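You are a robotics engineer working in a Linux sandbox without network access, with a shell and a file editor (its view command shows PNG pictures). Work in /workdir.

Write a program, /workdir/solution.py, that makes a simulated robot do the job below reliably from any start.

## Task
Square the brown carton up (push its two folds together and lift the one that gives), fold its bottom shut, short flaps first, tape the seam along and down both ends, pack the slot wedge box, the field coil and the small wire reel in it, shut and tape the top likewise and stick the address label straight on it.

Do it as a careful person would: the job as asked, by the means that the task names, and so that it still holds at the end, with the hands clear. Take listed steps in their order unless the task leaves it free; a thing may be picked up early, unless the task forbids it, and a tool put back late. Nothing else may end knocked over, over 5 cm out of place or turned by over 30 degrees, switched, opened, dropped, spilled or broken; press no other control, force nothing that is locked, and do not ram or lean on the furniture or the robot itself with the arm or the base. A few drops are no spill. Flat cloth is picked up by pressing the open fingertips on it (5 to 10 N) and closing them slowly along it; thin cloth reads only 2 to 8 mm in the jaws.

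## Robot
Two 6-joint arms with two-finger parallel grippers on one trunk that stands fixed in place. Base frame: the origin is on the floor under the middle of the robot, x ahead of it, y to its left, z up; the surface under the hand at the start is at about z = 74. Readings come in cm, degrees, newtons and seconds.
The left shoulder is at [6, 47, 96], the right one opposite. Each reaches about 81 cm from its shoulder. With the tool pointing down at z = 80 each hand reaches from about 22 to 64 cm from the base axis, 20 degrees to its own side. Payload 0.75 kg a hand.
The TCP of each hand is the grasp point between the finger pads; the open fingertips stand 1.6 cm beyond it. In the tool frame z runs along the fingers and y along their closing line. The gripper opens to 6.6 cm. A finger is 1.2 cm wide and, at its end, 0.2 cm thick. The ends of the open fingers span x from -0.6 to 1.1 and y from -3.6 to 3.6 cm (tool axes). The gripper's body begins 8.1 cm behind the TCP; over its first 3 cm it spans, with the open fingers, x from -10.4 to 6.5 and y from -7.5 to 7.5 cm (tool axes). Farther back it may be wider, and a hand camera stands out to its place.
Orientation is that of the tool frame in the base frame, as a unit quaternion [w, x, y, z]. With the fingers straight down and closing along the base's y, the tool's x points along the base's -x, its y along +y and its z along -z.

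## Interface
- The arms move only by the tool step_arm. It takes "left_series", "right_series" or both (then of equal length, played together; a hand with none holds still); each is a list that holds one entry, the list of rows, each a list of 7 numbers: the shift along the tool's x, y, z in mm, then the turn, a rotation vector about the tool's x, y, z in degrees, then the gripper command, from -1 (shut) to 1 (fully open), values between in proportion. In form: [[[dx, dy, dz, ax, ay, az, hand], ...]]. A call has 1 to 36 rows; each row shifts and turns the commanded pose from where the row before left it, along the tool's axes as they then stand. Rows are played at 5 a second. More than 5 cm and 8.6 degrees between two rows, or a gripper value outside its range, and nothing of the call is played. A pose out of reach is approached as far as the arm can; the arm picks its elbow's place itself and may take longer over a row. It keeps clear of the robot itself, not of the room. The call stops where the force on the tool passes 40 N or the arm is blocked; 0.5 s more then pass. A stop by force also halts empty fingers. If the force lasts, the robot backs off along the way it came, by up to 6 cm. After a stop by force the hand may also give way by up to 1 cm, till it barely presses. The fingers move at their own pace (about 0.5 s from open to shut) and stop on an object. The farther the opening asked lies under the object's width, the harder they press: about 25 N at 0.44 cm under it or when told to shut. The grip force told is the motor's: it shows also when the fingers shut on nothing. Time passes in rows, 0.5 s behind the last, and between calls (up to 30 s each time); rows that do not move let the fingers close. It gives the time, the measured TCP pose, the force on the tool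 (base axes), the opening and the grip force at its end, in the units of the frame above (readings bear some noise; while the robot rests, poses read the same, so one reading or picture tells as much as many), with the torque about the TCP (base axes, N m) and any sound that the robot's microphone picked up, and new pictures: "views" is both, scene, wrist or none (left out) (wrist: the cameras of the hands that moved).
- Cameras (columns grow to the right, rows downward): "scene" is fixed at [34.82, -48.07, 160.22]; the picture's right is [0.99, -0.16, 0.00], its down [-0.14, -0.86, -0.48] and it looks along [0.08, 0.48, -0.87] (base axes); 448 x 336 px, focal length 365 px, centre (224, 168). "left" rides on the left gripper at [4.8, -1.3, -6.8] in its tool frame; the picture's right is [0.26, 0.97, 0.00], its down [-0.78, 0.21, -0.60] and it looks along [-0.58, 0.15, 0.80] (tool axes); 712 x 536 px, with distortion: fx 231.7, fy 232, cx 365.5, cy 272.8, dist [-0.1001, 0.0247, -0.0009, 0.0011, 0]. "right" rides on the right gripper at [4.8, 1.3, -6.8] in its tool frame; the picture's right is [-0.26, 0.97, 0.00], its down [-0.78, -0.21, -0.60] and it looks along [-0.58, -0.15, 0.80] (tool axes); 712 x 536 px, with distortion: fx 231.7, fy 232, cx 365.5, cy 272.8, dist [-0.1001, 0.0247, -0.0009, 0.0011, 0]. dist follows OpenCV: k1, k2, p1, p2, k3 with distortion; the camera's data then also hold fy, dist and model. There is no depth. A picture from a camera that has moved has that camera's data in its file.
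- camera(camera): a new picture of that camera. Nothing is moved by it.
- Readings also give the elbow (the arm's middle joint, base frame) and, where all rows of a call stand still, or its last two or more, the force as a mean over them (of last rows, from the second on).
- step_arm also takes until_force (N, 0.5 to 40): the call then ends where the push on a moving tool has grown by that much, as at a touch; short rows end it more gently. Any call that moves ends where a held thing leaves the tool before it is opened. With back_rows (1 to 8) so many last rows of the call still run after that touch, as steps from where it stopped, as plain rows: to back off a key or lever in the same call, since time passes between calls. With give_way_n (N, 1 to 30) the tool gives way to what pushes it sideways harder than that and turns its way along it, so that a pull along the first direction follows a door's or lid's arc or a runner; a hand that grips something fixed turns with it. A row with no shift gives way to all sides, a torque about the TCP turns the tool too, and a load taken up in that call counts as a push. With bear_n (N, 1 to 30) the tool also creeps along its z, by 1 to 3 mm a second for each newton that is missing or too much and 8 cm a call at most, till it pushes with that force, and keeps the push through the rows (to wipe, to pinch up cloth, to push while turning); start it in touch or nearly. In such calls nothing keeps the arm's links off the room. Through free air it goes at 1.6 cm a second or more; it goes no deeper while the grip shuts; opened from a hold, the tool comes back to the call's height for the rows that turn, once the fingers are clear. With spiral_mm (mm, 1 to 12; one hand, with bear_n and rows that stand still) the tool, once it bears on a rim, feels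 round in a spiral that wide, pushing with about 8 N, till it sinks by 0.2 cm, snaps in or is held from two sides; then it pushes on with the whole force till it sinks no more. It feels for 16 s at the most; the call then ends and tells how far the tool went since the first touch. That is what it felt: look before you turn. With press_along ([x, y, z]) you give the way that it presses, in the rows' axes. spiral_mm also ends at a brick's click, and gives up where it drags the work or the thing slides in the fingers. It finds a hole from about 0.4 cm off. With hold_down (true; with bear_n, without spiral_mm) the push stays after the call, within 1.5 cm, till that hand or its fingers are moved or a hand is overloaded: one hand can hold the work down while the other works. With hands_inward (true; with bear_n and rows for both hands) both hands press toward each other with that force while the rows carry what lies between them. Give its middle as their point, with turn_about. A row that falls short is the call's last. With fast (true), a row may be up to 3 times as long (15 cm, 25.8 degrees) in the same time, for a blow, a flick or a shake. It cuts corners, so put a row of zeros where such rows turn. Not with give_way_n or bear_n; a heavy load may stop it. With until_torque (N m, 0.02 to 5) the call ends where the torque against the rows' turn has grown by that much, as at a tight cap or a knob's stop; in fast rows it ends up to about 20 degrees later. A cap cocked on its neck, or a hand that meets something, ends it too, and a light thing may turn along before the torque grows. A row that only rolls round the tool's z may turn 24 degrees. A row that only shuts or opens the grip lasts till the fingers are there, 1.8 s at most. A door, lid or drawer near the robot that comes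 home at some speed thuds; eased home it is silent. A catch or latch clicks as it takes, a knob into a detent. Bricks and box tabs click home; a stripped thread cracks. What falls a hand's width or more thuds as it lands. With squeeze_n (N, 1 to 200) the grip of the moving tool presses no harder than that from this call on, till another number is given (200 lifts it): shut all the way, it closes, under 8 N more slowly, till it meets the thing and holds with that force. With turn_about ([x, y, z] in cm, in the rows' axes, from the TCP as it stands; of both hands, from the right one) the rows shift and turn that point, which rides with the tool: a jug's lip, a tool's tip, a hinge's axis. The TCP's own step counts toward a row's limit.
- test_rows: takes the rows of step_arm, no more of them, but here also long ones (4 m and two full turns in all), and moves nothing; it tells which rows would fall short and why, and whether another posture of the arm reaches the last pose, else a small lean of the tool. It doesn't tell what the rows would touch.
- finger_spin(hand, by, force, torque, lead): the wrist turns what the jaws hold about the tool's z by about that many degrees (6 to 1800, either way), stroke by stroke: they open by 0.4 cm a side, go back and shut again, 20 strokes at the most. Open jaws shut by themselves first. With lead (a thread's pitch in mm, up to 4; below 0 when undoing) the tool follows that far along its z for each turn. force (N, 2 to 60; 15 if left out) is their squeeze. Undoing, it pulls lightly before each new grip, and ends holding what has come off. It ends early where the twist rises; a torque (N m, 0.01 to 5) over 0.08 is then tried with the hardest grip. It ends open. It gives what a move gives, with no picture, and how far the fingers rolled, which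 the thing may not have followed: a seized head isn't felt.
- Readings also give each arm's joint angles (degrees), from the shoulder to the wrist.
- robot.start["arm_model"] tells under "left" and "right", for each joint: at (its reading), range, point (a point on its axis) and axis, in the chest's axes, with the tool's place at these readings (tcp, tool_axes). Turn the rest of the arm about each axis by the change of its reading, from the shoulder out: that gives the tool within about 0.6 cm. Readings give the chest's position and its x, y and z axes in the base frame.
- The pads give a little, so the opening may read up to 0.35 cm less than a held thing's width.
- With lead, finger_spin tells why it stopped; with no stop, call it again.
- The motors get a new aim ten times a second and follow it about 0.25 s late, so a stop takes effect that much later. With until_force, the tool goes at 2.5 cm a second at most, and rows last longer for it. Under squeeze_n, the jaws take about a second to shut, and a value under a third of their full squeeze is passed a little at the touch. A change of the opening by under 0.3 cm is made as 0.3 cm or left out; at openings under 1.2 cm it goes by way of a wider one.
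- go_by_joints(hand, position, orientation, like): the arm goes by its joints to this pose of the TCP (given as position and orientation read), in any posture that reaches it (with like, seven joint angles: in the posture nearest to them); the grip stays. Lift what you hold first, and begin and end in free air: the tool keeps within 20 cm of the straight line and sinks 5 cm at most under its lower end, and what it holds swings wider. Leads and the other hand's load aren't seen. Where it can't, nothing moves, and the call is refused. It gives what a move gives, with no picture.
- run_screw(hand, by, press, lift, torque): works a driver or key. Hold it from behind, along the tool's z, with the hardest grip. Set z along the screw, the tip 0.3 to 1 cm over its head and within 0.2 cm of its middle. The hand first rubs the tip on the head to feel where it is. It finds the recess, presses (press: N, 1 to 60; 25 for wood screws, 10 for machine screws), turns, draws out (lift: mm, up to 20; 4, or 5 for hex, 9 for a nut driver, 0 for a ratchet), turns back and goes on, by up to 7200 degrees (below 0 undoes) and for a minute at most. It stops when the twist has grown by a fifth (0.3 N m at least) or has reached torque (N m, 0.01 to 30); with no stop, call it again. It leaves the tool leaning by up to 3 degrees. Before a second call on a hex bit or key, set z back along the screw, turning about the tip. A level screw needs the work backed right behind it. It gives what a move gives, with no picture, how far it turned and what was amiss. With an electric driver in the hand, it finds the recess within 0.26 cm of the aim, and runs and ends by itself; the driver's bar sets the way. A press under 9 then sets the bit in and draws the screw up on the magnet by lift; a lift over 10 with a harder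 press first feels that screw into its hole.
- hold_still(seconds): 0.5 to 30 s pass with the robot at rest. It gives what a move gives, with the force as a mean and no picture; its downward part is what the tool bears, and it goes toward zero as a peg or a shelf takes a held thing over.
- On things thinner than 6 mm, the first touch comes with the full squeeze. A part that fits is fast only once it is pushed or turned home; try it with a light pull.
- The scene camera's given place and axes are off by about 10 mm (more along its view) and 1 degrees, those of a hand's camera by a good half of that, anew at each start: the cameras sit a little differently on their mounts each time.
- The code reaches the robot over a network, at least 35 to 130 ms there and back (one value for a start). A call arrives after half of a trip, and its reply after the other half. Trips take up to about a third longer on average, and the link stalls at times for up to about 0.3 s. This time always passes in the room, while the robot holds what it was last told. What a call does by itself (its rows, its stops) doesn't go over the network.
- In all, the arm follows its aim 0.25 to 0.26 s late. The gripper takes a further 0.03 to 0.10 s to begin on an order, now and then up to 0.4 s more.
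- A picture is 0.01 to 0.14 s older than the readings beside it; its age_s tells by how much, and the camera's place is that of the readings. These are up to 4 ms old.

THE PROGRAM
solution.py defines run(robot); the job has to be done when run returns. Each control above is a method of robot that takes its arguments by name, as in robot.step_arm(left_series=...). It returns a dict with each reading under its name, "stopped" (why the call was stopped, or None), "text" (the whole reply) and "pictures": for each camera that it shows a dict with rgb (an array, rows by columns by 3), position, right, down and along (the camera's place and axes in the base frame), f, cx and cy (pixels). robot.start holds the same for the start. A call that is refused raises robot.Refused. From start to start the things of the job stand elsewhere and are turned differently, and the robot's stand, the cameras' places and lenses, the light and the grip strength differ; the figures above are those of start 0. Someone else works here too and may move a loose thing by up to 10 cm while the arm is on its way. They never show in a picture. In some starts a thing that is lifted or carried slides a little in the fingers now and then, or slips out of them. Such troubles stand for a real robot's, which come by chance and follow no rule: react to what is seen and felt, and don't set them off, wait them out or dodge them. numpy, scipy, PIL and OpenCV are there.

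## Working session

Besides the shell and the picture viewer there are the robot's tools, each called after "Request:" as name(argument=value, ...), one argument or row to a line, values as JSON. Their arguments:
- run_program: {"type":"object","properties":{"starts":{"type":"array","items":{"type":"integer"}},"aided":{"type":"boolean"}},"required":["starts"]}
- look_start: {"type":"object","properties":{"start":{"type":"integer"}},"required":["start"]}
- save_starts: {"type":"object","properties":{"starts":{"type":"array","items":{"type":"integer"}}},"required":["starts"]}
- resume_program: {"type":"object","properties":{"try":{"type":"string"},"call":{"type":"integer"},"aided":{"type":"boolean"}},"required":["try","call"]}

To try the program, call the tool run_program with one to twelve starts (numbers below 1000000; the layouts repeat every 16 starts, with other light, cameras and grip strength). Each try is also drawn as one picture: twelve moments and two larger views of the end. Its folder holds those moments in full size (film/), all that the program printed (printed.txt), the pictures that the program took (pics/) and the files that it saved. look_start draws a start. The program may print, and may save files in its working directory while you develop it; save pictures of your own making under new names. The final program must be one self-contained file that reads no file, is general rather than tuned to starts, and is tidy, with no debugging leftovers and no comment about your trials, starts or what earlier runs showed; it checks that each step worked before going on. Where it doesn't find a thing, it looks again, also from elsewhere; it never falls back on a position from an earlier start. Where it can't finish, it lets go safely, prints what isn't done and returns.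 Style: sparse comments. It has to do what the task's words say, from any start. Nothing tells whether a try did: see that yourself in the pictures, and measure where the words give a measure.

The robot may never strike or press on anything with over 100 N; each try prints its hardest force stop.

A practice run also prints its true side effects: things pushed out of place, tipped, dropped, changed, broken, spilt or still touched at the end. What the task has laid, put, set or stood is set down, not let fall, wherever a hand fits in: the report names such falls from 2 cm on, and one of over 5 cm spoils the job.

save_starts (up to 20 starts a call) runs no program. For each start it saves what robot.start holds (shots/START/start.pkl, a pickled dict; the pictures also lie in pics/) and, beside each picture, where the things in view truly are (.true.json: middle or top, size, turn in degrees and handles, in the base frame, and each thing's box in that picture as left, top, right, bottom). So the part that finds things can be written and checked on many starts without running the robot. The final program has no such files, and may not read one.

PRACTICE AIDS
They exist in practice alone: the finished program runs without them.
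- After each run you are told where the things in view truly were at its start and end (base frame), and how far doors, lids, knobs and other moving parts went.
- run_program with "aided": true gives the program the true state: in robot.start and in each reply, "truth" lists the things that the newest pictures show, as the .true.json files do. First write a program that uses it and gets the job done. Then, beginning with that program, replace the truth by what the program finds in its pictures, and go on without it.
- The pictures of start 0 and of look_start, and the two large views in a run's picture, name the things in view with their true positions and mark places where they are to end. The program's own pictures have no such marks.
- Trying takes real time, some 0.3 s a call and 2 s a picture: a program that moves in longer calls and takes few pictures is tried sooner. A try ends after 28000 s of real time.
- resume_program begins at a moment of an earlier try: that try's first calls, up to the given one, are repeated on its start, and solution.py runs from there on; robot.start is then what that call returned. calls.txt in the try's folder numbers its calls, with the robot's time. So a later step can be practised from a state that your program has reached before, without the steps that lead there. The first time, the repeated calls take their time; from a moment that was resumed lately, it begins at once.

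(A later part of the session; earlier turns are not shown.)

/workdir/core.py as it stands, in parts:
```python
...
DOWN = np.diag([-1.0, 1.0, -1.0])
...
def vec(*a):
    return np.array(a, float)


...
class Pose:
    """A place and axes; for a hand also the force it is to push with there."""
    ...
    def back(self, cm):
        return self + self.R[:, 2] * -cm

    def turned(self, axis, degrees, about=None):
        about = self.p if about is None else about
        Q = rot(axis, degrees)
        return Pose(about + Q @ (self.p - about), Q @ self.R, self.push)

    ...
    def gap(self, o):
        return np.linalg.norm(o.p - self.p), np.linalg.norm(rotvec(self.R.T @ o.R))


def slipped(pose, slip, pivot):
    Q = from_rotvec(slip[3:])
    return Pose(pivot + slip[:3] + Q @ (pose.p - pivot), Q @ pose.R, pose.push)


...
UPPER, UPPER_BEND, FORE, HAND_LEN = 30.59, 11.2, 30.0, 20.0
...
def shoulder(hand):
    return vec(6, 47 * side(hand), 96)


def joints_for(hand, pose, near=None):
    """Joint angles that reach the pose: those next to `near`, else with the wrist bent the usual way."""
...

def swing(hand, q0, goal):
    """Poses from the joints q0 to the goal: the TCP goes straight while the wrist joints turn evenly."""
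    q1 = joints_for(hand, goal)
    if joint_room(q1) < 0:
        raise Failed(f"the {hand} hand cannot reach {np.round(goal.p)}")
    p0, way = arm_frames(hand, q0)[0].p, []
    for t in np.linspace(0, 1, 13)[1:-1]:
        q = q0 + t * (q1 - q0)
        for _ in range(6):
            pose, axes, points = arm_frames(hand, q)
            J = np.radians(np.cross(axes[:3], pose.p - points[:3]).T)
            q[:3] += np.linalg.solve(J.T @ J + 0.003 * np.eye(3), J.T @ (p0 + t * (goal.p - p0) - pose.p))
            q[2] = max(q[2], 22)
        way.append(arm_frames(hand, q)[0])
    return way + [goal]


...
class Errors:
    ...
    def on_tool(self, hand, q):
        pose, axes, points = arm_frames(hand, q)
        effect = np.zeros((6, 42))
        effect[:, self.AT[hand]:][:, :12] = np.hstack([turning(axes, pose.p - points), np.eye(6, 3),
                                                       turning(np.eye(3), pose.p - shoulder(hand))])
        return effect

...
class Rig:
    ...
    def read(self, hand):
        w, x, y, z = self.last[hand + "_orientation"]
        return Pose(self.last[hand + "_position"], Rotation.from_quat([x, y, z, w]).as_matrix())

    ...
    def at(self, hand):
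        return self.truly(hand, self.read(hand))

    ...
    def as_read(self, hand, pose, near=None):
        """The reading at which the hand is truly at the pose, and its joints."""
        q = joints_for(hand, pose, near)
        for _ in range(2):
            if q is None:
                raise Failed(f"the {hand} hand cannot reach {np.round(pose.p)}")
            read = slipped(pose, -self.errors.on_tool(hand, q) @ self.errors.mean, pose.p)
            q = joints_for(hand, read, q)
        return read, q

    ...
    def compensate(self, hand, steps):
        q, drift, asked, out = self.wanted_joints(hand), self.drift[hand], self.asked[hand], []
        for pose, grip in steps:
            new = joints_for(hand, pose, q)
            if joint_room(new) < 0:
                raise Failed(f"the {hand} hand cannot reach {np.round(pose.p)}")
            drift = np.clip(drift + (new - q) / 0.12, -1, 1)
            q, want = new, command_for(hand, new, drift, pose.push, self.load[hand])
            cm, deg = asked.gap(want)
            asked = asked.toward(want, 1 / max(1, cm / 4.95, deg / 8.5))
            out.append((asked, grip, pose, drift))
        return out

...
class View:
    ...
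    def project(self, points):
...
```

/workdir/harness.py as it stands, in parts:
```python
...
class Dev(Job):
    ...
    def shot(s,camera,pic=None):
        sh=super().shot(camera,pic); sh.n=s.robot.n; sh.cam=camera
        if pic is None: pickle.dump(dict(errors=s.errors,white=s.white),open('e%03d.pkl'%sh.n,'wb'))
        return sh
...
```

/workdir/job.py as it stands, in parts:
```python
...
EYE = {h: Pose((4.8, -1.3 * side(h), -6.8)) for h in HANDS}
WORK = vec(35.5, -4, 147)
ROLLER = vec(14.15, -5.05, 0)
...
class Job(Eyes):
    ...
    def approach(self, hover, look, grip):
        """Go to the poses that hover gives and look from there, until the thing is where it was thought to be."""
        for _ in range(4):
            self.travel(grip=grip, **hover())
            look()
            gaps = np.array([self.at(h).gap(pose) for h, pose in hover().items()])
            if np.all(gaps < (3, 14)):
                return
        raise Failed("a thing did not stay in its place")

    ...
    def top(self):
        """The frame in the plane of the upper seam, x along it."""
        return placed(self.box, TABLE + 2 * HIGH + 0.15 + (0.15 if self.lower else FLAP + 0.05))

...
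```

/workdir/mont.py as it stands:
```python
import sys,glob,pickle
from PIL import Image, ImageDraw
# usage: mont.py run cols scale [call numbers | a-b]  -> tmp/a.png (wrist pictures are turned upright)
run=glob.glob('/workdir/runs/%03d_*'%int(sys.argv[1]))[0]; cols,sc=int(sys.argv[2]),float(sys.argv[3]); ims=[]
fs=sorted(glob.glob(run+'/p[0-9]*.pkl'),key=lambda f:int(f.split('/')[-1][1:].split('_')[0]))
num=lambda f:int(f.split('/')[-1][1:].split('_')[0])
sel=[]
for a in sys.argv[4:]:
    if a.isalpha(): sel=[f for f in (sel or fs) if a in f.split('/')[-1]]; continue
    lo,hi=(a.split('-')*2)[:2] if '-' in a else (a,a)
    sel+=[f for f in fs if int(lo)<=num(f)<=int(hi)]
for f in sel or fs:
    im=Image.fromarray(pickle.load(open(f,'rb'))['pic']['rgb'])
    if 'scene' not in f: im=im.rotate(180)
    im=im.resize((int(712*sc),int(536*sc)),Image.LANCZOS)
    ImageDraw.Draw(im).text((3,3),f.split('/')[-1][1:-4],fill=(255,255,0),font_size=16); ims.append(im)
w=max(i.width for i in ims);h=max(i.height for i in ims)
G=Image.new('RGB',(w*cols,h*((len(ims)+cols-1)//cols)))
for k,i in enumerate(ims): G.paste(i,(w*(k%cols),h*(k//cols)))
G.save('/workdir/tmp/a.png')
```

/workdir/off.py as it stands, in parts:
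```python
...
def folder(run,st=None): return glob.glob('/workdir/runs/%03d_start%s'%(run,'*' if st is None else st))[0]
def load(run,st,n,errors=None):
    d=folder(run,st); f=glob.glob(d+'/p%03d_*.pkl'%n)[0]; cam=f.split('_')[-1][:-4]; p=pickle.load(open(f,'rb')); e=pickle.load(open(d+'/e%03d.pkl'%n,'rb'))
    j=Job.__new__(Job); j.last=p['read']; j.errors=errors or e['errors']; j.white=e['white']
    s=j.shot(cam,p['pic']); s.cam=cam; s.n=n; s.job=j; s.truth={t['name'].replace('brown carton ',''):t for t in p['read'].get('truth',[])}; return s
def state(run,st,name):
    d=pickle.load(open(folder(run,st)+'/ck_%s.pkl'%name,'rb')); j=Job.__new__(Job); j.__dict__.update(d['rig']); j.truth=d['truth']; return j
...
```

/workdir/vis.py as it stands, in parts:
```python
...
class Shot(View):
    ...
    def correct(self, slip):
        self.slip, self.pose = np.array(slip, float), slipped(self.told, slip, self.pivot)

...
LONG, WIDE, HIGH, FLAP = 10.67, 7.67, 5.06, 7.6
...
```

```bash
cd /workdir; cat harness.py dry.py off.py exp.py lg.sh; nproc
```

```text
"""Runs job steps with logging and checkpoints."""
from dev import *
from job import *
import traceback
DRY='dry' in sys.argv[0]
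def overlay(s,model,v):
    im=np.ascontiguousarray(s.rgb.copy())
    for faces,col,hid in model(v):
        L=Outline(s,faces,.6)
        if not len(L.t): continue
        sh,f,seen=L.match(s,col,.45,hid)
        for u,a,b in zip(L.uv,f,seen): cv2.circle(im,(int(round(u[0])),int(round(u[1]))),1,(0,255,0) if a else (255,0,0) if b else (0,128,255),-1)
    return im if im.shape[1]<700 else im[::-1,::-1]
class Dev(Job):
    def note(s,text,*cams):
        for c in cams or ('scene',): s.shot(c)
        T=s.robot.fresh; c=T.get('brown carton') or {}
        print('   ~',text,'#%d'%s.robot.n,s.robot.angles(),'lag',*[f1(s.aim(h).p-s.at(h).p) for h in HANDS],s.extra(text),flush=True)
    def extra(s,text):
        T=s.robot.fresh
        if s.load['right'] is not None and 'blue tape gun' in T:
            t=T['blue tape gun']; G=s.at('right')@s.held.inv(); c=vec(*t['centre']); a=G.R@vec(-9.4,-1.67,0); b=vec(*t['handles'][0])-c
            R=from_rotvec(np.degrees(np.cross(unit(a),unit(b))))@G.R; B=s.true_top()
            return 'ROLLER read %s true %s tq %.1f'%(f1(s.top.inv()@(G@ROLLER)),f1(B.inv()@(c+R@ROLLER)),np.dot(s.last['right_wrist_torque'],B.R[:,1]))
        if text in('release','packed'): return 'GOODS '+' '.join('%s %s/%.0f'%(k[:5],f1(s.true_top().inv()@vec(*t['centre'])+10.3*Z),t['tilt']) for k,t in T.items() if k[:2] in('sl','fi','sm'))
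        if 'address label' in T and text in('peeled','aligned','pressed','done'):
            t=T['address label']; B=s.true_top(); return 'LABEL %s yaw %.0f tilt %.0f z %s'%(f1(B.inv()@vec(*t['centre'])),wrap(t['yaw']+90-heading(B.R[:,0]),180),t['tilt'],t.get('foot_top_z'))
        return ''
    def true_top(s):
        T=s.robot.truth
        if 'left wall' not in T or 'right wall' not in T: return s.top
        l,r=vec(*T['left wall']['centre']),vec(*T['right wall']['centre']); c=(l+r)/2; a=s.box[2]+wrap(heading(l-r)-s.box[2],180)
        return Pose((c[0],c[1],s.top.p[2]),rot(Z,a))
    def shot(s,camera,pic=None):
        sh=super().shot(camera,pic); sh.n=s.robot.n; sh.cam=camera
        if pic is None: pickle.dump(dict(errors=s.errors,white=s.white),open('e%03d.pkl'%sh.n,'wb'))
        return sh
    def true_of(s,fit):
        T=s.robot.truth; v=fit.values
        if len(v)==8 and 'left wall' in T: B=s.true_top(); return 'TRUE %s %s'%(f1([*B.p[:2],heading(B.R[:,0])%360]),s.robot.angles().split('|')[0])
        if len(v)==3:
            k=min(T,key=lambda k: np.hypot(*(vec(*T[k]['centre'][:2])-v[:2])) if 'centre' in T[k] and 'yaw' in T[k] else 99,default=None)
            if k: return 'TRUE %s %s %.0f'%(k[:9],f1(T[k]['centre'][:2]),T[k]['yaw'])
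        if len(v)==4 and 'left wall' in T and 'right wall' in T:
            l,r=vec(*T['left wall']['centre']),vec(*T['right wall']['centre']); return 'TRUE mid %s %.0f %s'%(f1((l+r)/2),90+wrap(heading(l-r)-90,180),s.robot.angles().split('|')[0])
        return ''
    def report(s,fit,model):
        name=getattr(model,'__name__','?').replace('<lambda>','box')
        print('   FIT',name,[x.n for x in fit.shots],f1(fit.values),'grade %.2f'%fit.grade,fit.grades.tolist(),'surprise %.0f'%fit.surprise,s.true_of(fit),flush=True)
        if not DRY:
            ims=[cv2.resize(np.ascontiguousarray(overlay(x,model,fit.values)),(534,402),interpolation=cv2.INTER_AREA) for x in fit.shots]
            cv2.imwrite('fit%03d_%s.jpg'%(s.robot.n,name),np.hstack(ims)[...,::-1])
class Dry(Dev):
    def see_gun_in_hand(s): s.hold_gun((offset(vec(0,0,0,0,float(os.environ.get('PIV',0)),0))@GRIP.inv()).inv())
    def peel_label(s):
        import job; F=job.Fit
        job.Fit=lambda *a,**k: type('F',(),dict(grade=1,values=np.zeros(6)))
        try: return Dev.peel_label(s)
        finally: job.Fit=F
    def see_box(s,*f,**k): pass
    def taped(s): Dev.taped(s); return True
    def in_carton(s,*a): return True
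    def width(s,h): return {'take_gun':2.2,'pack_one':4,'holding':4,'carry':4}.get(sys._getframe(1).f_code.co_name,Dev.width(s,h))
    def note(s,*a): pass
    def learn_mount(s,*a): pass
    def report(s,*a): pass
    def find(s,shots,model,guess,*a,**k): g=np.atleast_2d(np.array(guess,float)); return g[len(g)*3//4].copy()
def drive(robot,steps,resume=None,cls=None):
    cls=cls or Dev
    if not DRY: sys.stdout=open('log.txt','w')
    if DRY: cls=type('D',(Dry,cls),{}) if cls is not Dev else Dry
    if resume is None: spy=Spy(robot); job=cls(spy)
    else:
        d=pickle.load(open(glob.glob('/workdir/runs/%s*/ck_%s.pkl'%resume)[0],'rb'))
        spy=Spy(robot,d['n']); job=cls.__new__(cls); job.__dict__.update(d['rig']); job.robot=spy; job.heard=[]; spy.truth={**d['truth'],**spy.truth}
        if DRY: robot.load(job.last); robot.n=spy.n; robot.P=dict(job.wanted); job.asked=dict(job.wanted); print('resume at call',spy.n,file=sys.stderr)
    for name in steps:
        tag=name+('2' if job.lower and name!='turn_over' else '')
        print('>>',tag,flush=True); t=time.process_time()
        try: getattr(job,name)()
        except (Failed,robot.Refused) as e:
            print('FAILED',name,e,traceback.format_exc().split('\n')[-7:-1] if DRY else '',file=sys.stderr if DRY else sys.stdout); break
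        print('   cpu %.1f'%(time.process_time()-t),end=' '); ck(job,tag)
    sys.stdout.flush(); return job
"""Offline dry run of exp.py on ideal kinematics: python3 dry.py START"""
import sys, os, json, pickle, io, contextlib, traceback
sys.path.insert(0,'/workdir')
import dev, core
from core import *
class Mock:
    class Refused(Exception): pass
    def __init__(s,i):
        s.start=pickle.load(open(f'/workdir/shots/{i}/start.pkl','rb')); T={}
        for c in ('scene','left','right'):
            for t in json.load(open(f'/workdir/shots/{i}/pics/000_{c}.true.json'))['things']: T[t['name']]=t
        s.start['truth']=list(T.values()); s.r=dict(s.start); s.r['text']=''; s.pics=s.r.pop('pictures'); s.n=0; s.rows=0
        s.load(s.start)
    def load(s,r):
        s.r.update({k:v for k,v in r.items() if k not in('pictures','text')}); s.P={};s.q={}
        for h in HANDS:
            w,x,y,z=r[h+'_orientation']; s.P[h]=Pose(r[h+'_position'],Rotation.from_quat([x,y,z,w]).as_matrix()); s.q[h]=np.delete(r[h+'_joint angles'],2)
    def out(s):
        s.n+=1; s.r['stopped']=None
        for h in HANDS:
            x,y,z,w=Rotation.from_matrix(s.P[h].R).as_quat(); s.r[h+'_position']=list(s.P[h].p); s.r[h+'_orientation']=[w,x,y,z]; s.r[h+'_joint angles']=list(np.insert(s.q[h],2,0))
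        return dict(s.r)
    def step_arm(s,**kw):
        for h in HANDS:
            worst=(99,); jump=0; low=99
            for row in kw.get(h+'_series',[[]])[0]:
                assert np.linalg.norm(row[:3])<=50.01 and np.linalg.norm(row[3:6])<=8.6
                s.P[h]=s.P[h]@Pose(vec(*row[:3])/10,from_rotvec(row[3:6])); q=joints_for(h,s.P[h],s.q[h]); m=joint_room(q)
                if m<worst[0]: worst=(m,s.P[h].p,q)
                if q is not None: jump=max(jump,abs(q-s.q[h]).max()); s.q[h]=q; low=min(low,q[1])
                s.r[h+'_gripper_width']=3.3*(row[6]+1) if row[6]>-1 else 4
            if worst[0]<4 or jump>22 or low<(-12 if h=='left' else -26): print('DRY call',s.n+1,h,'room/pos/q',*worst,'jump %.0f q2 %.0f'%(jump,low),file=sys.stderr)
        s.rows+=max(len(kw.get(h+'_series',[[]])[0]) for h in HANDS)
        return s.out()
    def go_by_joints(s,hand,position,orientation,like=None):
        w,x,y,z=orientation; s.P[hand]=Pose(position,Rotation.from_quat([x,y,z,w]).as_matrix())
        q=joints_for(hand,s.P[hand],s.q[hand] if like is None else np.delete(like,2))
        if joint_room(q)<3: print('DRY jump',hand,q,file=sys.stderr)
        if q is not None: s.q[hand]=q
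        return s.out()
    def hold_still(s,**kw): return s.out()
    def test_rows(s,**kw): return s.out()
    def camera(s,camera): s.n+=1; return dict(text='',pictures={camera:s.pics[camera]},truth=s.start['truth'])
if __name__=='__main__':
    os.makedirs('/workdir/tmp/dry',exist_ok=True); os.chdir('/workdir/tmp/dry')
    core.STICTION*=0; core.SAG*=0
    m=Mock(int(sys.argv[1]))
    import exp
    with contextlib.redirect_stdout(io.StringIO() if len(sys.argv)<3 else sys.stdout): exp.run(m)
    print('dry ok: calls',m.n,'rows',m.rows)
"""offline access to a run's shots"""
from harness import *
def folder(run,st=None): return glob.glob('/workdir/runs/%03d_start%s'%(run,'*' if st is None else st))[0]
def load(run,st,n,errors=None):
    d=folder(run,st); f=glob.glob(d+'/p%03d_*.pkl'%n)[0]; cam=f.split('_')[-1][:-4]; p=pickle.load(open(f,'rb')); e=pickle.load(open(d+'/e%03d.pkl'%n,'rb'))
    j=Job.__new__(Job); j.last=p['read']; j.errors=errors or e['errors']; j.white=e['white']
    s=j.shot(cam,p['pic']); s.cam=cam; s.n=n; s.job=j; s.truth={t['name'].replace('brown carton ',''):t for t in p['read'].get('truth',[])}; return s
def state(run,st,name):
    d=pickle.load(open(folder(run,st)+'/ck_%s.pkl'%name,'rb')); j=Job.__new__(Job); j.__dict__.update(d['rig']); j.truth=d['truth']; return j
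def over(S,model,v,cols=3,sc=.75): show([cv2.resize(np.ascontiguousarray(overlay(s,model,v)),(int(712*sc),int(536*sc)),interpolation=cv2.INTER_AREA) for s in S],cols)
def film(run,st,ns,cols=4,w=400):
    ims=[]
    for n in ns:
        f=glob.glob(folder(run,st)+'/p%03d_*.pkl'%n)[0]; im=pickle.load(open(f,'rb'))['pic']['rgb']; im=im if im.shape[1]<700 else im[::-1,::-1]
        im=cv2.resize(np.ascontiguousarray(im),(w,w*3//4),interpolation=cv2.INTER_AREA); cv2.putText(im,str(n),(4,16),0,.55,(255,255,0),2); ims.append(im)
    show(ims,cols)
from harness import *
ALL=['survey','make_room','square_up','stand_up','set_in_place','fold','tape','turn_over','stand_up','set_in_place','pack','fold','tape','label']
def run(robot): drive(robot, ALL)
#!/bin/bash
# lg.sh RUN [pattern] [width]
for d in /workdir/runs/$1_start*; do echo "=== $(basename $d)"; grep -E "${2:-~|FIT|FAILED|stopped|Error}" $d/log.txt | cut -c1-${3:-170}; done
2
```

```bash
cd /workdir; ./lg.sh 079 "FAILED|Error|^>> turn|^>> stand_up2" 200; cat dev.py
```

```text
=== 079_start16
FAILED tape the right hand cannot reach [ 20.   6. 121.] 
=== 079_start17
>> turn_over
>> stand_up2
FAILED set_in_place the left hand cannot reach [50.  6. 97.] 
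=== 079_start18
>> turn_over
>> stand_up2
FAILED pack the long flaps did not stay open 
=== 079_start19
FAILED tape the right hand cannot reach [ 20.   6. 120.] 
=== 079_start20
FAILED tape the right hand cannot reach [ 61. -45.  97.] 
=== 079_start21
>> turn_over
>> stand_up2
FAILED set_in_place the carton could not be set in place 
=== 079_start22
FAILED set_in_place the carton was not found 
=== 079_start23
>> turn_over
>> stand_up2
FAILED pack the left hand cannot reach [32. -3. 97.] 
=== 079_start24
>> turn_over
>> stand_up2
FAILED pack the long flaps did not stay open 
=== 079_start25
FAILED square_up the right hand cannot reach [41. 12. 88.] 
=== 079_start26
>> turn_over
>> stand_up2
FAILED pack the left hand cannot reach [33. -3. 97.] 
=== 079_start27
>> turn_over
>> stand_up2
FAILED pack the left hand cannot reach [32. -4. 97.] 
"""Development harness: logging, checkpoints."""
import sys, os, pickle, time, glob
sys.path.insert(0, '/workdir')
import numpy as np
from core import *
np.set_printoptions(precision=1, suppress=True, linewidth=200)
STD = ('stops so far','clock','left_','right_','chest','right joints','left joints')
def f1(v): return '[' + ' '.join('%.1f' % x for x in v) + ']'

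class Spy:
    def __init__(s, robot, n0=0):
        s._r = robot; s.n = n0; s.start = robot.start; s.Refused = robot.Refused; s.rig = None; s.truth = {}
        s.quiet = False; s.npic = 0; s.log = []
        s._truth(robot.start)
    def _truth(s, r):
        s.fresh = {t['name'].replace('brown carton ', ''): t for t in r.get('truth', [])}
        s.truth.update(s.fresh)
    def __getattr__(s, name):
        fn = getattr(s._r, name)
        def w(**kw):
            r = fn(**kw); s.n += 1
            s.reads = {**s.__dict__.get('reads', {}), **{k: v for k, v in r.items() if k not in ('pictures', 'text')}}
            if r.get('pictures'):
                s._truth(r)
                for c, p in r['pictures'].items():
                    pickle.dump(dict(pic=p, read=s.reads), open('p%03d_%s.pkl' % (s.n, c), 'wb'))
            hs = [h for h in HANDS if h + '_series' in kw or kw.get('hand') == h]
            extra = [l for l in r['text'].split('\n') if not l.startswith(STD)]
            out = '#%d %s t=%s' % (s.n, name.replace('step_arm', 'mv'), r.get('clock'))
            if name == 'camera': out += ' ' + kw['camera']; extra = []
            for h in hs:
                out += ' | %s%s F[%.0f %.0f %.0f] w%.1f' % (h[0].upper(), f1(r[h + '_position']), *r[h + '_wrist_force'], r[h + '_gripper_width'])
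            extra = [e[:150] for e in extra if not e.startswith('pictures')]
            if (not s.quiet and name != 'camera') or extra: print(out, *extra, flush=True)
            return r
        return w
    def angles(s):
        return ' '.join('%s=%.4g' % (''.join(w[0] if i else w[:2] for i, w in enumerate(k.split())), t['now']) for k, t in sorted(s.fresh.items()) if 'now' in t and abs(t['now']) > 2.5 and (abs(t['now'] - 90) > 2.7 or 'top' in k)) + ' | ' + ' '.join('%s %s yaw %.0f tilt %.0f' % (k[-6:], f1(t['centre']), t['yaw'], t['tilt']) for k, t in s.fresh.items() if k in ('brown carton', 'blue tape gun'))

def begin(robot, resume=None):
    """resume=(run folder prefix, checkpoint name)"""
    if resume is None:
        spy = Spy(robot); rig = Rig(spy); rig.mem = {}
    else:
        d = pickle.load(open(glob.glob('/workdir/runs/%s*/ck_%s.pkl' % resume)[0], 'rb'))
        spy = Spy(robot, d['n']); rig = Rig.__new__(Rig); rig.__dict__.update(d['rig']); rig.robot = spy
        rig.__dict__.setdefault('load',{h:None for h in HANDS})
        spy.truth = {**d['truth'], **spy.truth}
    return rig, spy

def ck(rig, name):
    d = {k: v for k, v in rig.__dict__.items() if k != 'robot'}
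    d['last'] = {k: v for k, v in d['last'].items() if k != 'pictures'}
    pickle.dump(dict(n=rig.robot.n, rig=d, truth=rig.robot.truth), open('ck_%s.pkl' % name, 'wb'))
    print('== checkpoint', name, 'call', rig.robot.n, flush=True)

def err(rig, h):
    a, m = rig.aim[h], rig.at(h)
    return '%s err %s %s q %s' % (h, f1(m.p - a.p), f1(rotvec(m.R @ a.R.T)), np.round(rig.joints(h)))

def look(rig, *cams):
    for c in cams or ('scene',): rig.picture(c)
    print('   #%d' % rig.robot.n, rig.robot.angles(), flush=True)

def loadpic(run, n):
    f = glob.glob('/workdir/runs/%03d_*/p%03d_*.pkl' % (run, n))[0]
    d = pickle.load(open(f, 'rb')); return View(d['pic']), d['read']
def readpose(r, h):
    w, x, y, z = r[h + '_orientation']; return Pose(r[h + '_position'], Rotation.from_quat([x, y, z, w]).as_matrix())
def plane(view, o, a, b, ra, rb, sc, gamma=1, step=2):
    """picture resampled on the plane o + a*s + b*t, with a grid"""
    S, T = np.meshgrid(np.arange(ra[0], ra[1], 1 / sc), np.arange(rb[0], rb[1], 1 / sc))
    im = view.sample(o + S[..., None] * a + T[..., None] * b)
    im = np.ascontiguousarray((255 * (im / 255.) ** gamma).astype(np.uint8))
    ov = im.copy()
    for s in range(int(np.ceil(ra[0] / step)) * step, int(ra[1]), step):
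        x = int((s - ra[0]) * sc); cv2.line(ov, (x, 0), (x, 9999), (0, 255, 0), 1); cv2.putText(im, str(s), (x + 2, 12), 0, .4, (255, 255, 0))
    for t in range(int(np.ceil(rb[0] / step)) * step, int(rb[1]), step):
        y = int((t - rb[0]) * sc); cv2.line(ov, (0, y), (9999, y), (0, 255, 0), 1); cv2.putText(im, str(t), (0, y - 2), 0, .4, (255, 255, 0))
    return np.where(ov.sum(2, keepdims=True) == 255, (im * .7 + ov * .3), im).astype(np.uint8)
def show(ims, cols=None, name='a'):
    cols = cols or len(ims); h = max(i.shape[0] for i in ims); w = max(i.shape[1] for i in ims)
    G = np.zeros((h * ((len(ims) + cols - 1) // cols), w * cols, 3), np.uint8)
    for k, i in enumerate(ims): G[h * (k // cols):h * (k // cols) + i.shape[0], w * (k % cols):w * (k % cols) + i.shape[1]] = i if i.ndim == 3 else i[..., None]
    cv2.imwrite('/workdir/tmp/%s.png' % name, G[..., ::-1])
def crops(run, items, sc=2, cols=None, gamma=1, flip=False):
    """items: (call, x0,y0,x1,y1) in the picture as mont.py shows it (wrist pictures turned by 180)"""
    ims = []
    for n, x0, y0, x1, y1 in items:
        v, r = loadpic(run, n); im = v.rgb[::-1, ::-1] if flip else v.rgb
        im = cv2.resize(np.ascontiguousarray(im[y0:y1, x0:x1]), None, fx=sc, fy=sc, interpolation=cv2.INTER_CUBIC)
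        im = (255 * (im / 255.) ** gamma).astype(np.uint8)
        cv2.putText(im, str(n), (4, 16), 0, .55, (255, 255, 0), 2); ims.append(im)
    show(ims, cols)
```

```bash
cd /workdir; tail -n 28 runs/079_start23/log.txt | cut -c1-200; grep -n "checkpoint" runs/079_start{23,26,27,18,24}/log.txt | grep -E "set_in_place2|tape " | cut -c1-120
```

```text
#182 mv t=270.9 | L[41.1 4.1 90.0] F[-0 -0 4] w0.2 | R[24.9 -3.6 90.6] F[1 2 6] w0.2
#183 mv t=274.9 | L[36.5 5.2 89.9] F[-1 3 3] w0.2 | R[34.5 -12.3 90.4] F[1 2 8] w0.2
#184 mv t=276.8 | L[36.5 5.2 89.9] F[-3 6 -2] w3.9 | R[34.4 -12.4 90.2] F[1 0 3] w3.9
#185 mv t=278.0 | L[36.6 5.1 96.3] F[2 -2 -7] w3.9 | R[34.4 -12.2 96.6] F[2 1 -5] w3.9
#186 mv t=281.0 | L[36.4 5.0 96.4] F[4 -6 -3] w3.9 | R[34.3 -12.2 97.0] F[4 5 -4] w3.9
   FIT box [187, 188, 189] [35.5 -4.1 146.6 -1.9 0.7 -1.4 0.2 -0.4] grade 0.81 [[142, 166], [90, 126], [100, 116]] surprise 1 TRUE [35.2 -3.9 147.2]  
   cpu 0.6 == checkpoint set_in_place2 call 189
>> pack2
#190 mv t=284.4 | L[34.0 1.5 96.1] F[-6 12 -2] w0.0 | R[36.8 -9.1 96.0] F[-10 -12 -4] w0.0
#191 mv t=285.6 | L[34.1 1.4 90.3] F[0 -1 5] w0.0 | R[37.0 -9.1 90.2] F[1 1 3] w0.0
#192 mv t=287.8 | L[37.0 6.7 90.0] F[6 -19 1] w0.0 | R[32.9 -14.4 90.0] F[12 16 0] w0.0
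#193 mv t=289.6 | L[35.5 3.6 98.0] F[2 -2 -6] w0.0 | R[35.7 -11.2 98.0] F[1 1 -5] w0.0
#194 mv t=291.3 | L[35.5 3.6 98.0] F[4 -6 -3] w6.6 | R[35.8 -11.2 98.2] F[1 1 -5] w6.6
   FIT box [195, 196, 197] [35.7 -4.0 134.6 -2.9 0.7 -7.8 -1.5 -7.7] grade 0.84 [[139, 157], [163, 198], [67, 82]] surprise 1 TRUE [35.5 -3.9 135.4] batf=-7.3 frtf=-7.2 
#198 mv t=294.8 | L[35.3 1.9 96.0] F[-1 2 3] w0.0 | R[36.1 -9.4 95.9] F[2 1 4] w0.0
#199 mv t=296.2 | L[35.4 1.9 90.5] F[1 -1 4] w0.0 | R[36.0 -9.2 90.5] F[2 1 4] w0.0
#200 mv t=298.4 | L[39.3 5.6 89.6] F[6 -19 1] w0.0 | R[30.8 -13.8 90.2] F[10 13 -1] w0.0
#201 mv t=300.1 | L[37.0 3.2 97.6] F[1 -3 -7] w0.0 | R[34.2 -11.1 97.9] F[1 1 -7] w0.0
#202 mv t=301.3 | L[36.9 3.2 97.8] F[1 -2 -4] w6.6 | R[34.4 -11.2 98.2] F[-1 -2 -6] w6.6
   FIT box [203, 204, 205] [35.7 -3.8 124.0 -3.0 0.7 -8.4 -1.4 -8.4] grade 0.79 [[147, 162], [133, 193], [66, 85]] surprise 2 TRUE [35.5 -3.8 124.9] batf=-8.1 frtf=-7.9 
#206 mv t=304.9 | R[31.7 -29.6 103.2] F[9 6 2] w6.6
#207 mv t=307.9 | L[41.2 30.8 87.4] F[10 -1 -2] w6.6
   FIT box [208, 209] [41.7 30.9 -89.9] grade 0.96 [[60, 65], [74, 74]] surprise 0 TRUE slot wedg [41.4 30.9] -89
#210 mv t=309.4 | L[41.3 30.5 81.2] F[2 1 5] w6.6
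#211 mv t=310.8 | L[41.4 30.4 77.5] F[1 0 5] w6.6
#212 mv t=312.2 | L[41.4 30.4 77.5] F[4 -0 6] w4.1
#213 mv t=314.7 | L[41.4 30.5 97.3] F[1 0 -6] w4.1
FAILED pack the left hand cannot reach [32. -3. 97.] 
runs/079_start23/log.txt:142:   cpu 1.9 == checkpoint tape call 149
runs/079_start23/log.txt:178:   cpu 0.6 == checkpoint set_in_place2 call 189
runs/079_start26/log.txt:144:   cpu 1.8 == checkpoint tape call 151
runs/079_start26/log.txt:180:   cpu 0.6 == checkpoint set_in_place2 call 191
runs/079_start27/log.txt:146:   cpu 1.8 == checkpoint tape call 153
runs/079_start27/log.txt:181:   cpu 0.6 == checkpoint set_in_place2 call 192
runs/079_start18/log.txt:145:   cpu 1.9 == checkpoint tape call 152
runs/079_start18/log.txt:193:   cpu 1.5 == checkpoint set_in_place2 call 210
runs/079_start24/log.txt:144:   cpu 2.0 == checkpoint tape call 151
runs/079_start24/log.txt:179:   cpu 0.6 == checkpoint set_in_place2 call 190
```

```bash
cd /workdir; awk '/^>> tape$/,/checkpoint tape/' runs/079_start17/log.txt | cut -c1-230 | sed -n 8,62p; echo; grep -h -A3 -E "~ landed" runs/079_start{18,19,20,21,23,24,26,27}/log.txt | grep -E "^#" | cut -c1-150; grep -h -B1 -E "~ landed" runs/079_start*/log.txt | grep -E "^#" | cut -c1-150
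```

```text
#104 mv t=133.6 | R[58.7 -44.0 77.4] F[1 -0 3] w5.0
#105 mv t=135.1 | R[58.7 -44.0 77.4] F[6 -3 4] w2.2
#106 mv t=137.1 | R[58.5 -43.8 85.1] F[4 1 -13] w2.2
#107 mv t=138.9 | R[58.4 -43.9 97.1] F[5 0 -10] w2.2
#108 mv t=144.3 | L[32.0 -2.1 102.0] F[6 -16 3] w6.6
#109 mv t=147.0 | L[32.4 -1.7 93.2] F[0 -4 21] w6.5
#110 mv t=152.6 | R[53.5 -15.2 116.9] F[-4 -2 -11] w2.2
   FIT box [111, 112, 113] [0.3 -0.1 0.5 -0.3 -15.3 -0.2] grade 0.59 [[141, 275], [135, 314], [246, 298]] surprise 35 
   ~ start #114  | carton [30.9 -10.3 86.6] yaw -32 tilt 90 pe gun [55.4 -14.3 110.3] yaw 60 tilt 107 lag [-0.2 0.1 -0.5] [0.0 0.0 0.0] ROLLER read [-17.6 -5.6 4.4] true [-17.7 -5.6 4.8] tq -0.2
#115 mv t=154.7 | R[50.2 -12.9 108.5] F[18 11 -0] w2.2
#116 mv t=156.3 | R[47.7 -11.4 108.9] F[11 2 -5] w2.2 heard: rip
   ~ wall #117  | carton [30.9 -10.2 86.6] yaw -32 tilt 90 pe gun [49.2 -12.3 102.2] yaw -9 tilt 91 lag [-0.2 0.1 -0.5] [0.5 -0.5 -0.3] ROLLER read [-11.3 -0.0 -4.2] true [-12.3 -0.2 -4.1] tq 0.9
#118 mv t=157.9 | R[46.9 -10.9 113.7] F[-6 -8 -9] w2.2 heard: rip
#119 mv t=160.5 | R[44.4 -9.5 114.0] F[14 11 6] w2.2
   ~ landed #120  | carton [30.9 -10.3 86.6] yaw -32 tilt 90 pe gun [45.7 -10.4 107.3] yaw 0 tilt 90 lag [-0.2 0.1 -0.5] [0.1 -0.1 0.3] ROLLER read [-7.4 0.2 0.9] true [-7.7 0.0 1.1] tq -0.2
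#121 mv t=162.3 | R[40.0 -7.1 114.0] F[11 12 7] w2.2
   ~ bear #122  | carton [30.9 -10.3 86.6] yaw -32 tilt 90 pe gun [41.9 -8.3 107.7] yaw -24 tilt 91 lag [-0.2 0.1 -0.5] [-0.1 0.3 0.3] ROLLER read [-4.5 0.3 0.9] true [-4.8 0.1 1.1] tq -0.2
#123 mv t=165.3 | L[36.2 9.9 97.3] F[7 -12 0] w6.6 heard: snap, rip
#124 mv t=170.7 | L[41.4 4.4 97.2] F[-15 11 -3] w6.6
#125 mv t=175.8 | R[21.1 4.4 108.1] F[1 -13 0] w2.2 heard: rip, rip, rip
   ~ bear #126  | carton [30.8 -10.2 86.6] yaw -32 tilt 90 pe gun [25.7 2.0 106.1] yaw -29 tilt 91 lag [-0.1 0.1 -0.0] [-0.4 0.5 1.8] ROLLER read [4.6 -0.1 0.1] true [3.5 -0.3 1.2] tq 0.8
#127 mv t=177.0 | L[39.0 0.5 96.1] F[-13 12 -2] w6.6
#128 mv t=178.8 | L[39.4 0.6 93.5] F[9 -7 25] w6.5
#129 mv t=180.2 | R[18.0 6.4 106.8] F[2 -14 1] w2.3 heard: rip
   ~ bear #130  | carton [30.7 -10.3 86.6] yaw -32 tilt 90 pe gun [22.7 3.9 105.3] yaw -29 tilt 90 lag [0.0 0.1 -0.4] [-0.5 0.5 2.5] ROLLER read [7.2 -0.1 -0.3] true [5.8 -0.5 1.1] tq 1.0
#131 mv t=182.2 | R[13.7 9.3 106.1] F[3 -16 1] w2.3 heard: rip
#132 mv t=183.7 | R[9.8 11.4 103.5] F[5 -23 -9] w2.2
   ~ beyond #133  | carton [30.7 -10.3 86.6] yaw -32 tilt 90 pe gun [14.1 8.3 101.7] yaw -32 tilt 93 lag [0.0 0.1 -0.4] [0.0 0.0 0.0] ROLLER read [16.2 0.7 -3.1] true [16.2 0.3 -3.0] tq -0.4
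#134 mv t=186.1 | R[14.4 9.6 101.4] F[-7 11 -1] w2.3 heard: rip
   ~ down #135  | carton [30.7 -10.3 86.6] yaw -32 tilt 90 pe gun [18.7 6.7 99.5] yaw -32 tilt 92 lag [0.0 0.1 -0.4] [-1.2 0.1 0.5] ROLLER read [10.4 -0.2 -4.1] true [11.9 -0.6 -5.4] tq -1.2
#136 mv t=188.2 | R[18.3 7.0 105.0] F[-7 25 -3] w2.3 heard: snap
#137 mv t=189.7 | R[21.2 5.1 107.3] F[-6 23 -0] w2.3
   ~ cut #138  | carton [30.8 -10.3 86.6] yaw -32 tilt 90 pe gun [24.1 3.3 102.4] yaw -29 tilt 92 lag [-0.0 0.1 -0.4] [-0.6 -0.2 0.3] ROLLER read [11.0 -0.4 -4.2] true [13.0 -0.6 -4.5] tq -0.9
#139 mv t=191.8 | R[15.7 8.4 106.6] F[2 -18 -9] w2.3
#140 mv t=196.6 | R[42.1 -20.2 125.0] F[-12 -5 -17] w2.2
#141 mv t=198.3 | L[41.8 4.4 97.5] F[2 -2 -6] w6.6
#142 mv t=201.3 | L[26.2 15.0 91.8] F[6 -3 -8] w6.6
#143 mv t=206.7 | R[58.7 -44.9 94.1] F[-17 4 -4] w2.2
#144 mv t=208.3 | R[58.7 -44.7 82.7] F[2 -2 0] w2.2
#145 mv t=210.0 | R[59.2 -44.6 78.3] F[-12 3 4] w2.2
#146 mv t=211.4 | R[59.3 -44.6 78.2] F[-9 2 3] w5.0
#147 mv t=213.8 | R[58.7 -44.5 95.5] F[1 0 -6] w5.0
   ~ put back #148  | carton [31.0 -10.0 86.6] yaw -31 tilt 90 pe gun [57.1 -37.4 76.9] yaw 88 tilt 0 lag [0.1 -0.1 -0.0] [0.0 0.0 0.0] 
#149 mv t=216.8 | R[48.1 -18.5 94.8] F[-14 -3 2] w5.0
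   FIT box [150, 151, 152] [35.4 -3.2 148.5 1.6 84.9 87.6 84.4 87.5] grade 0.92 [[365, 369], [201, 252], [194, 206]] surprise 5 TRUE [35.2 -3.5 148.4]  
   ~ signs [0.23, 0.6, 0.62, 0.57, 0.52, 0.33, 0.84] #153  | carton [31.0 -10.0 86.6] yaw -31 tilt 90 lag [0.1 -0.1 -0.0] [0.0 0.0 0.0] 
#154 mv t=219.0 | L[25.8 14.9 104.4] F[-0 1 -7] w6.6 | R[47.8 -18.8 104.7] F[1 1 -6] w5.0
   cpu 1.9 == checkpoint tape call 154

#119 mv t=168.7 | R[40.8 -6.3 114.1] F[12 12 6] w2.2 heard: rip
#121 mv t=172.1 | L[36.6 9.3 97.9] F[7 -11 1] w6.6
#118 mv t=169.3 | R[40.5 -5.0 114.0] F[13 14 9] w2.2 heard: rip
#120 mv t=172.5 | L[36.3 10.4 97.6] F[6 -11 -1] w6.6
#130 mv t=169.7 | R[41.0 -5.8 113.4] F[12 13 7] w2.2 heard: rip
#132 mv t=172.6 | L[36.9 10.7 97.2] F[7 -11 0] w6.6
#116 mv t=162.0 | R[39.4 -6.2 113.8] F[11 10 6] w2.2 heard: rip
#118 mv t=164.9 | L[37.0 10.4 97.6] F[8 -11 -0] w6.5
#118 mv t=163.3 | R[40.2 -7.5 113.8] F[12 12 8] w2.2 heard: rip
#120 mv t=166.5 | L[36.1 10.0 97.3] F[6 -11 -1] w6.6
#118 mv t=158.2 | R[40.1 -6.9 113.6] F[11 12 5] w2.2
#120 mv t=161.1 | L[36.5 10.2 97.6] F[8 -11 0] w6.6 heard: rip
#119 mv t=159.0 | R[40.7 -6.4 113.5] F[10 9 5] w2.2 heard: rip
#121 mv t=162.0 | L[36.5 8.5 98.3] F[8 -11 -0] w6.6
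#119 mv t=162.2 | R[44.5 -8.3 113.4] F[15 13 9] w2.2 heard: rip
#119 mv t=160.5 | R[44.4 -9.5 114.0] F[14 11 6] w2.2
#117 mv t=166.7 | R[45.1 -8.9 113.9] F[14 10 6] w2.2
#116 mv t=167.2 | R[44.8 -7.4 113.7] F[15 12 10] w2.2 heard: rip
#128 mv t=167.9 | R[45.3 -8.1 113.1] F[14 11 6] w2.2 heard: rip
#114 mv t=160.0 | R[43.5 -8.9 113.5] F[10 8 5] w2.2 heard: rip
#116 mv t=161.3 | R[44.4 -10.0 113.9] F[13 9 8] w2.2 heard: rip
#116 mv t=156.4 | R[44.2 -9.3 113.4] F[11 10 5] w2.2 heard: rip
#117 mv t=157.2 | R[45.0 -9.1 113.2] F[12 9 6] w2.2 heard: rip, rip
```

```bash
cd /workdir; cp job.py job_079.py; cp core.py core_079.py; python3 - <<'EOF'
import re
def sub(f, a, b, n=1):
    s=open(f).read(); assert s.count(a)>=1, (f,a); assert n!=1 or s.count(a)==1, (f,a,s.count(a)); open(f,'w').write(s.replace(a,b))
sub('core.py','''def swing(hand, q0, goal):''','''def within_reach(hand, pose):
    """The pose, leaned toward the shoulder about the TCP where the arm is too short for it."""
    axis = np.cross(shoulder(hand) - pose.p, pose.R[:, 2])
    for degrees in range(31):
        leaned = pose.turned(axis, degrees)
        if np.linalg.norm(leaned.back(HAND_LEN).p - shoulder(hand)) < 59.8:
            return leaned
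    return pose


def swing(hand, q0, goal):''')
sub('core.py','''        q = joints_for(hand, pose, near)
        for _ in range(2):''','''        q = joints_for(hand, within_reach(hand, pose), near)
        for _ in range(2):''')
sub('core.py','''            read = slipped(pose, -self.errors.on_tool(hand, q) @ self.errors.mean, pose.p)
''','''            read = within_reach(hand, slipped(pose, -self.errors.on_tool(hand, q) @ self.errors.mean, pose.p))
''')
sub('core.py','''            new = joints_for(hand, pose, q)
''','''            pose = within_reach(hand, pose)
            new = joints_for(hand, pose, q)
''')
sub('job.py','''self.at(h).gap(pose) for h, pose in hover().items()''','''self.at(h).gap(within_reach(h, pose)) for h, pose in hover().items()''')
sub('job.py','WORK = vec(35.5, -4, 147)','WORK = vec(35.5, -5.5, 147)')
EOF
python3 - <<'EOF'
from core import *
p=Pose((20,6,121),DOWN); q=within_reach('right',p); print(p.gap(q), np.linalg.norm(q.back(20).p-shoulder('right')), np.linalg.norm(p.back(20).p-shoulder('right')))
p=Pose((61,-45,97),DOWN); q=within_reach('right',p); print(p.gap(q), np.linalg.norm(q.back(20).p-shoulder('right')), np.linalg.norm(p.back(20).p-shoulder('right')))
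EOF
python3 - <<'EOF'
from off import *
for st in (17,18,21,23,24,26,27):
    j=state(79,st,'tape'); n=pickle.load(open(folder(79,st)+'/ck_tape.pkl','rb'))['n']
    S=[load(79,st,k) for k in (n-4,n-3,n-2)]
    for s,o in zip(S,j.seen): s.correct(o.slip)
    def sign(shot,top,place):
        flat=place[2]==0
        if (shot.pose.p - top @ place) @ (Z if flat else top.R[:, 0] * np.sign(place[0])) < 2: return 0.
        t=[]
        for across in ((-1.4, -0.8, 0.8, 1.4), (-5.5, -4.5, 4.5, 5.5)):
            pts=[[place + n * Y + d * (X if flat else Z) for n in across] for d in (-0.3, 0, 0.3)]
            uv=shot.project(top@pts); card=shot.read('card',uv)>.5
            t.append(np.median(shot.read('warm',uv)[card]) if card.sum()>4 else np.nan)
        return float(np.nan_to_num(t[0]-t[1]))
    places=[vec(-LONG,0,-3),vec(-LONG,0,-1.2)]+[vec(e,0,0) for e in np.linspace(-9.5,9.5,11)]+[vec(LONG,0,-1.2),vec(LONG,0,-3)]
    print(st,' '.join('%.2f'%max(sign(s,j.top,p) for s in S) for p in places))
EOF
```

```text
(np.float64(0.0), np.float64(0.0)) 70.92249290598858 70.92249290598858
(np.float64(0.0), np.float64(0.0)) 58.90670590009256 58.90670590009256
17 0.32 0.34 0.58 -0.00 0.26 0.66 0.65 0.62 0.59 0.58 0.56 0.55 0.52 0.84 0.85
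18 0.38 0.42 0.64 0.63 0.65 0.64 0.58 0.37 0.25 0.27 0.32 0.36 0.43 0.87 0.83
21 0.42 0.42 0.71 0.69 0.68 0.64 0.54 0.51 0.49 0.46 0.45 0.48 0.52 0.84 0.84
23 0.51 0.46 0.73 0.68 0.65 0.59 0.51 0.36 0.32 0.33 0.35 0.40 0.44 0.89 0.88
24 0.49 0.45 0.62 0.72 0.69 0.63 0.58 0.38 0.32 0.31 0.35 0.37 0.42 0.84 0.85
26 0.40 0.40 0.71 0.64 0.64 0.58 0.57 0.57 0.56 0.57 0.56 0.54 0.54 0.86 0.89
27 0.36 0.42 0.67 0.65 0.69 0.65 0.58 0.36 0.28 0.30 0.35 0.38 0.43 0.85 0.87
```

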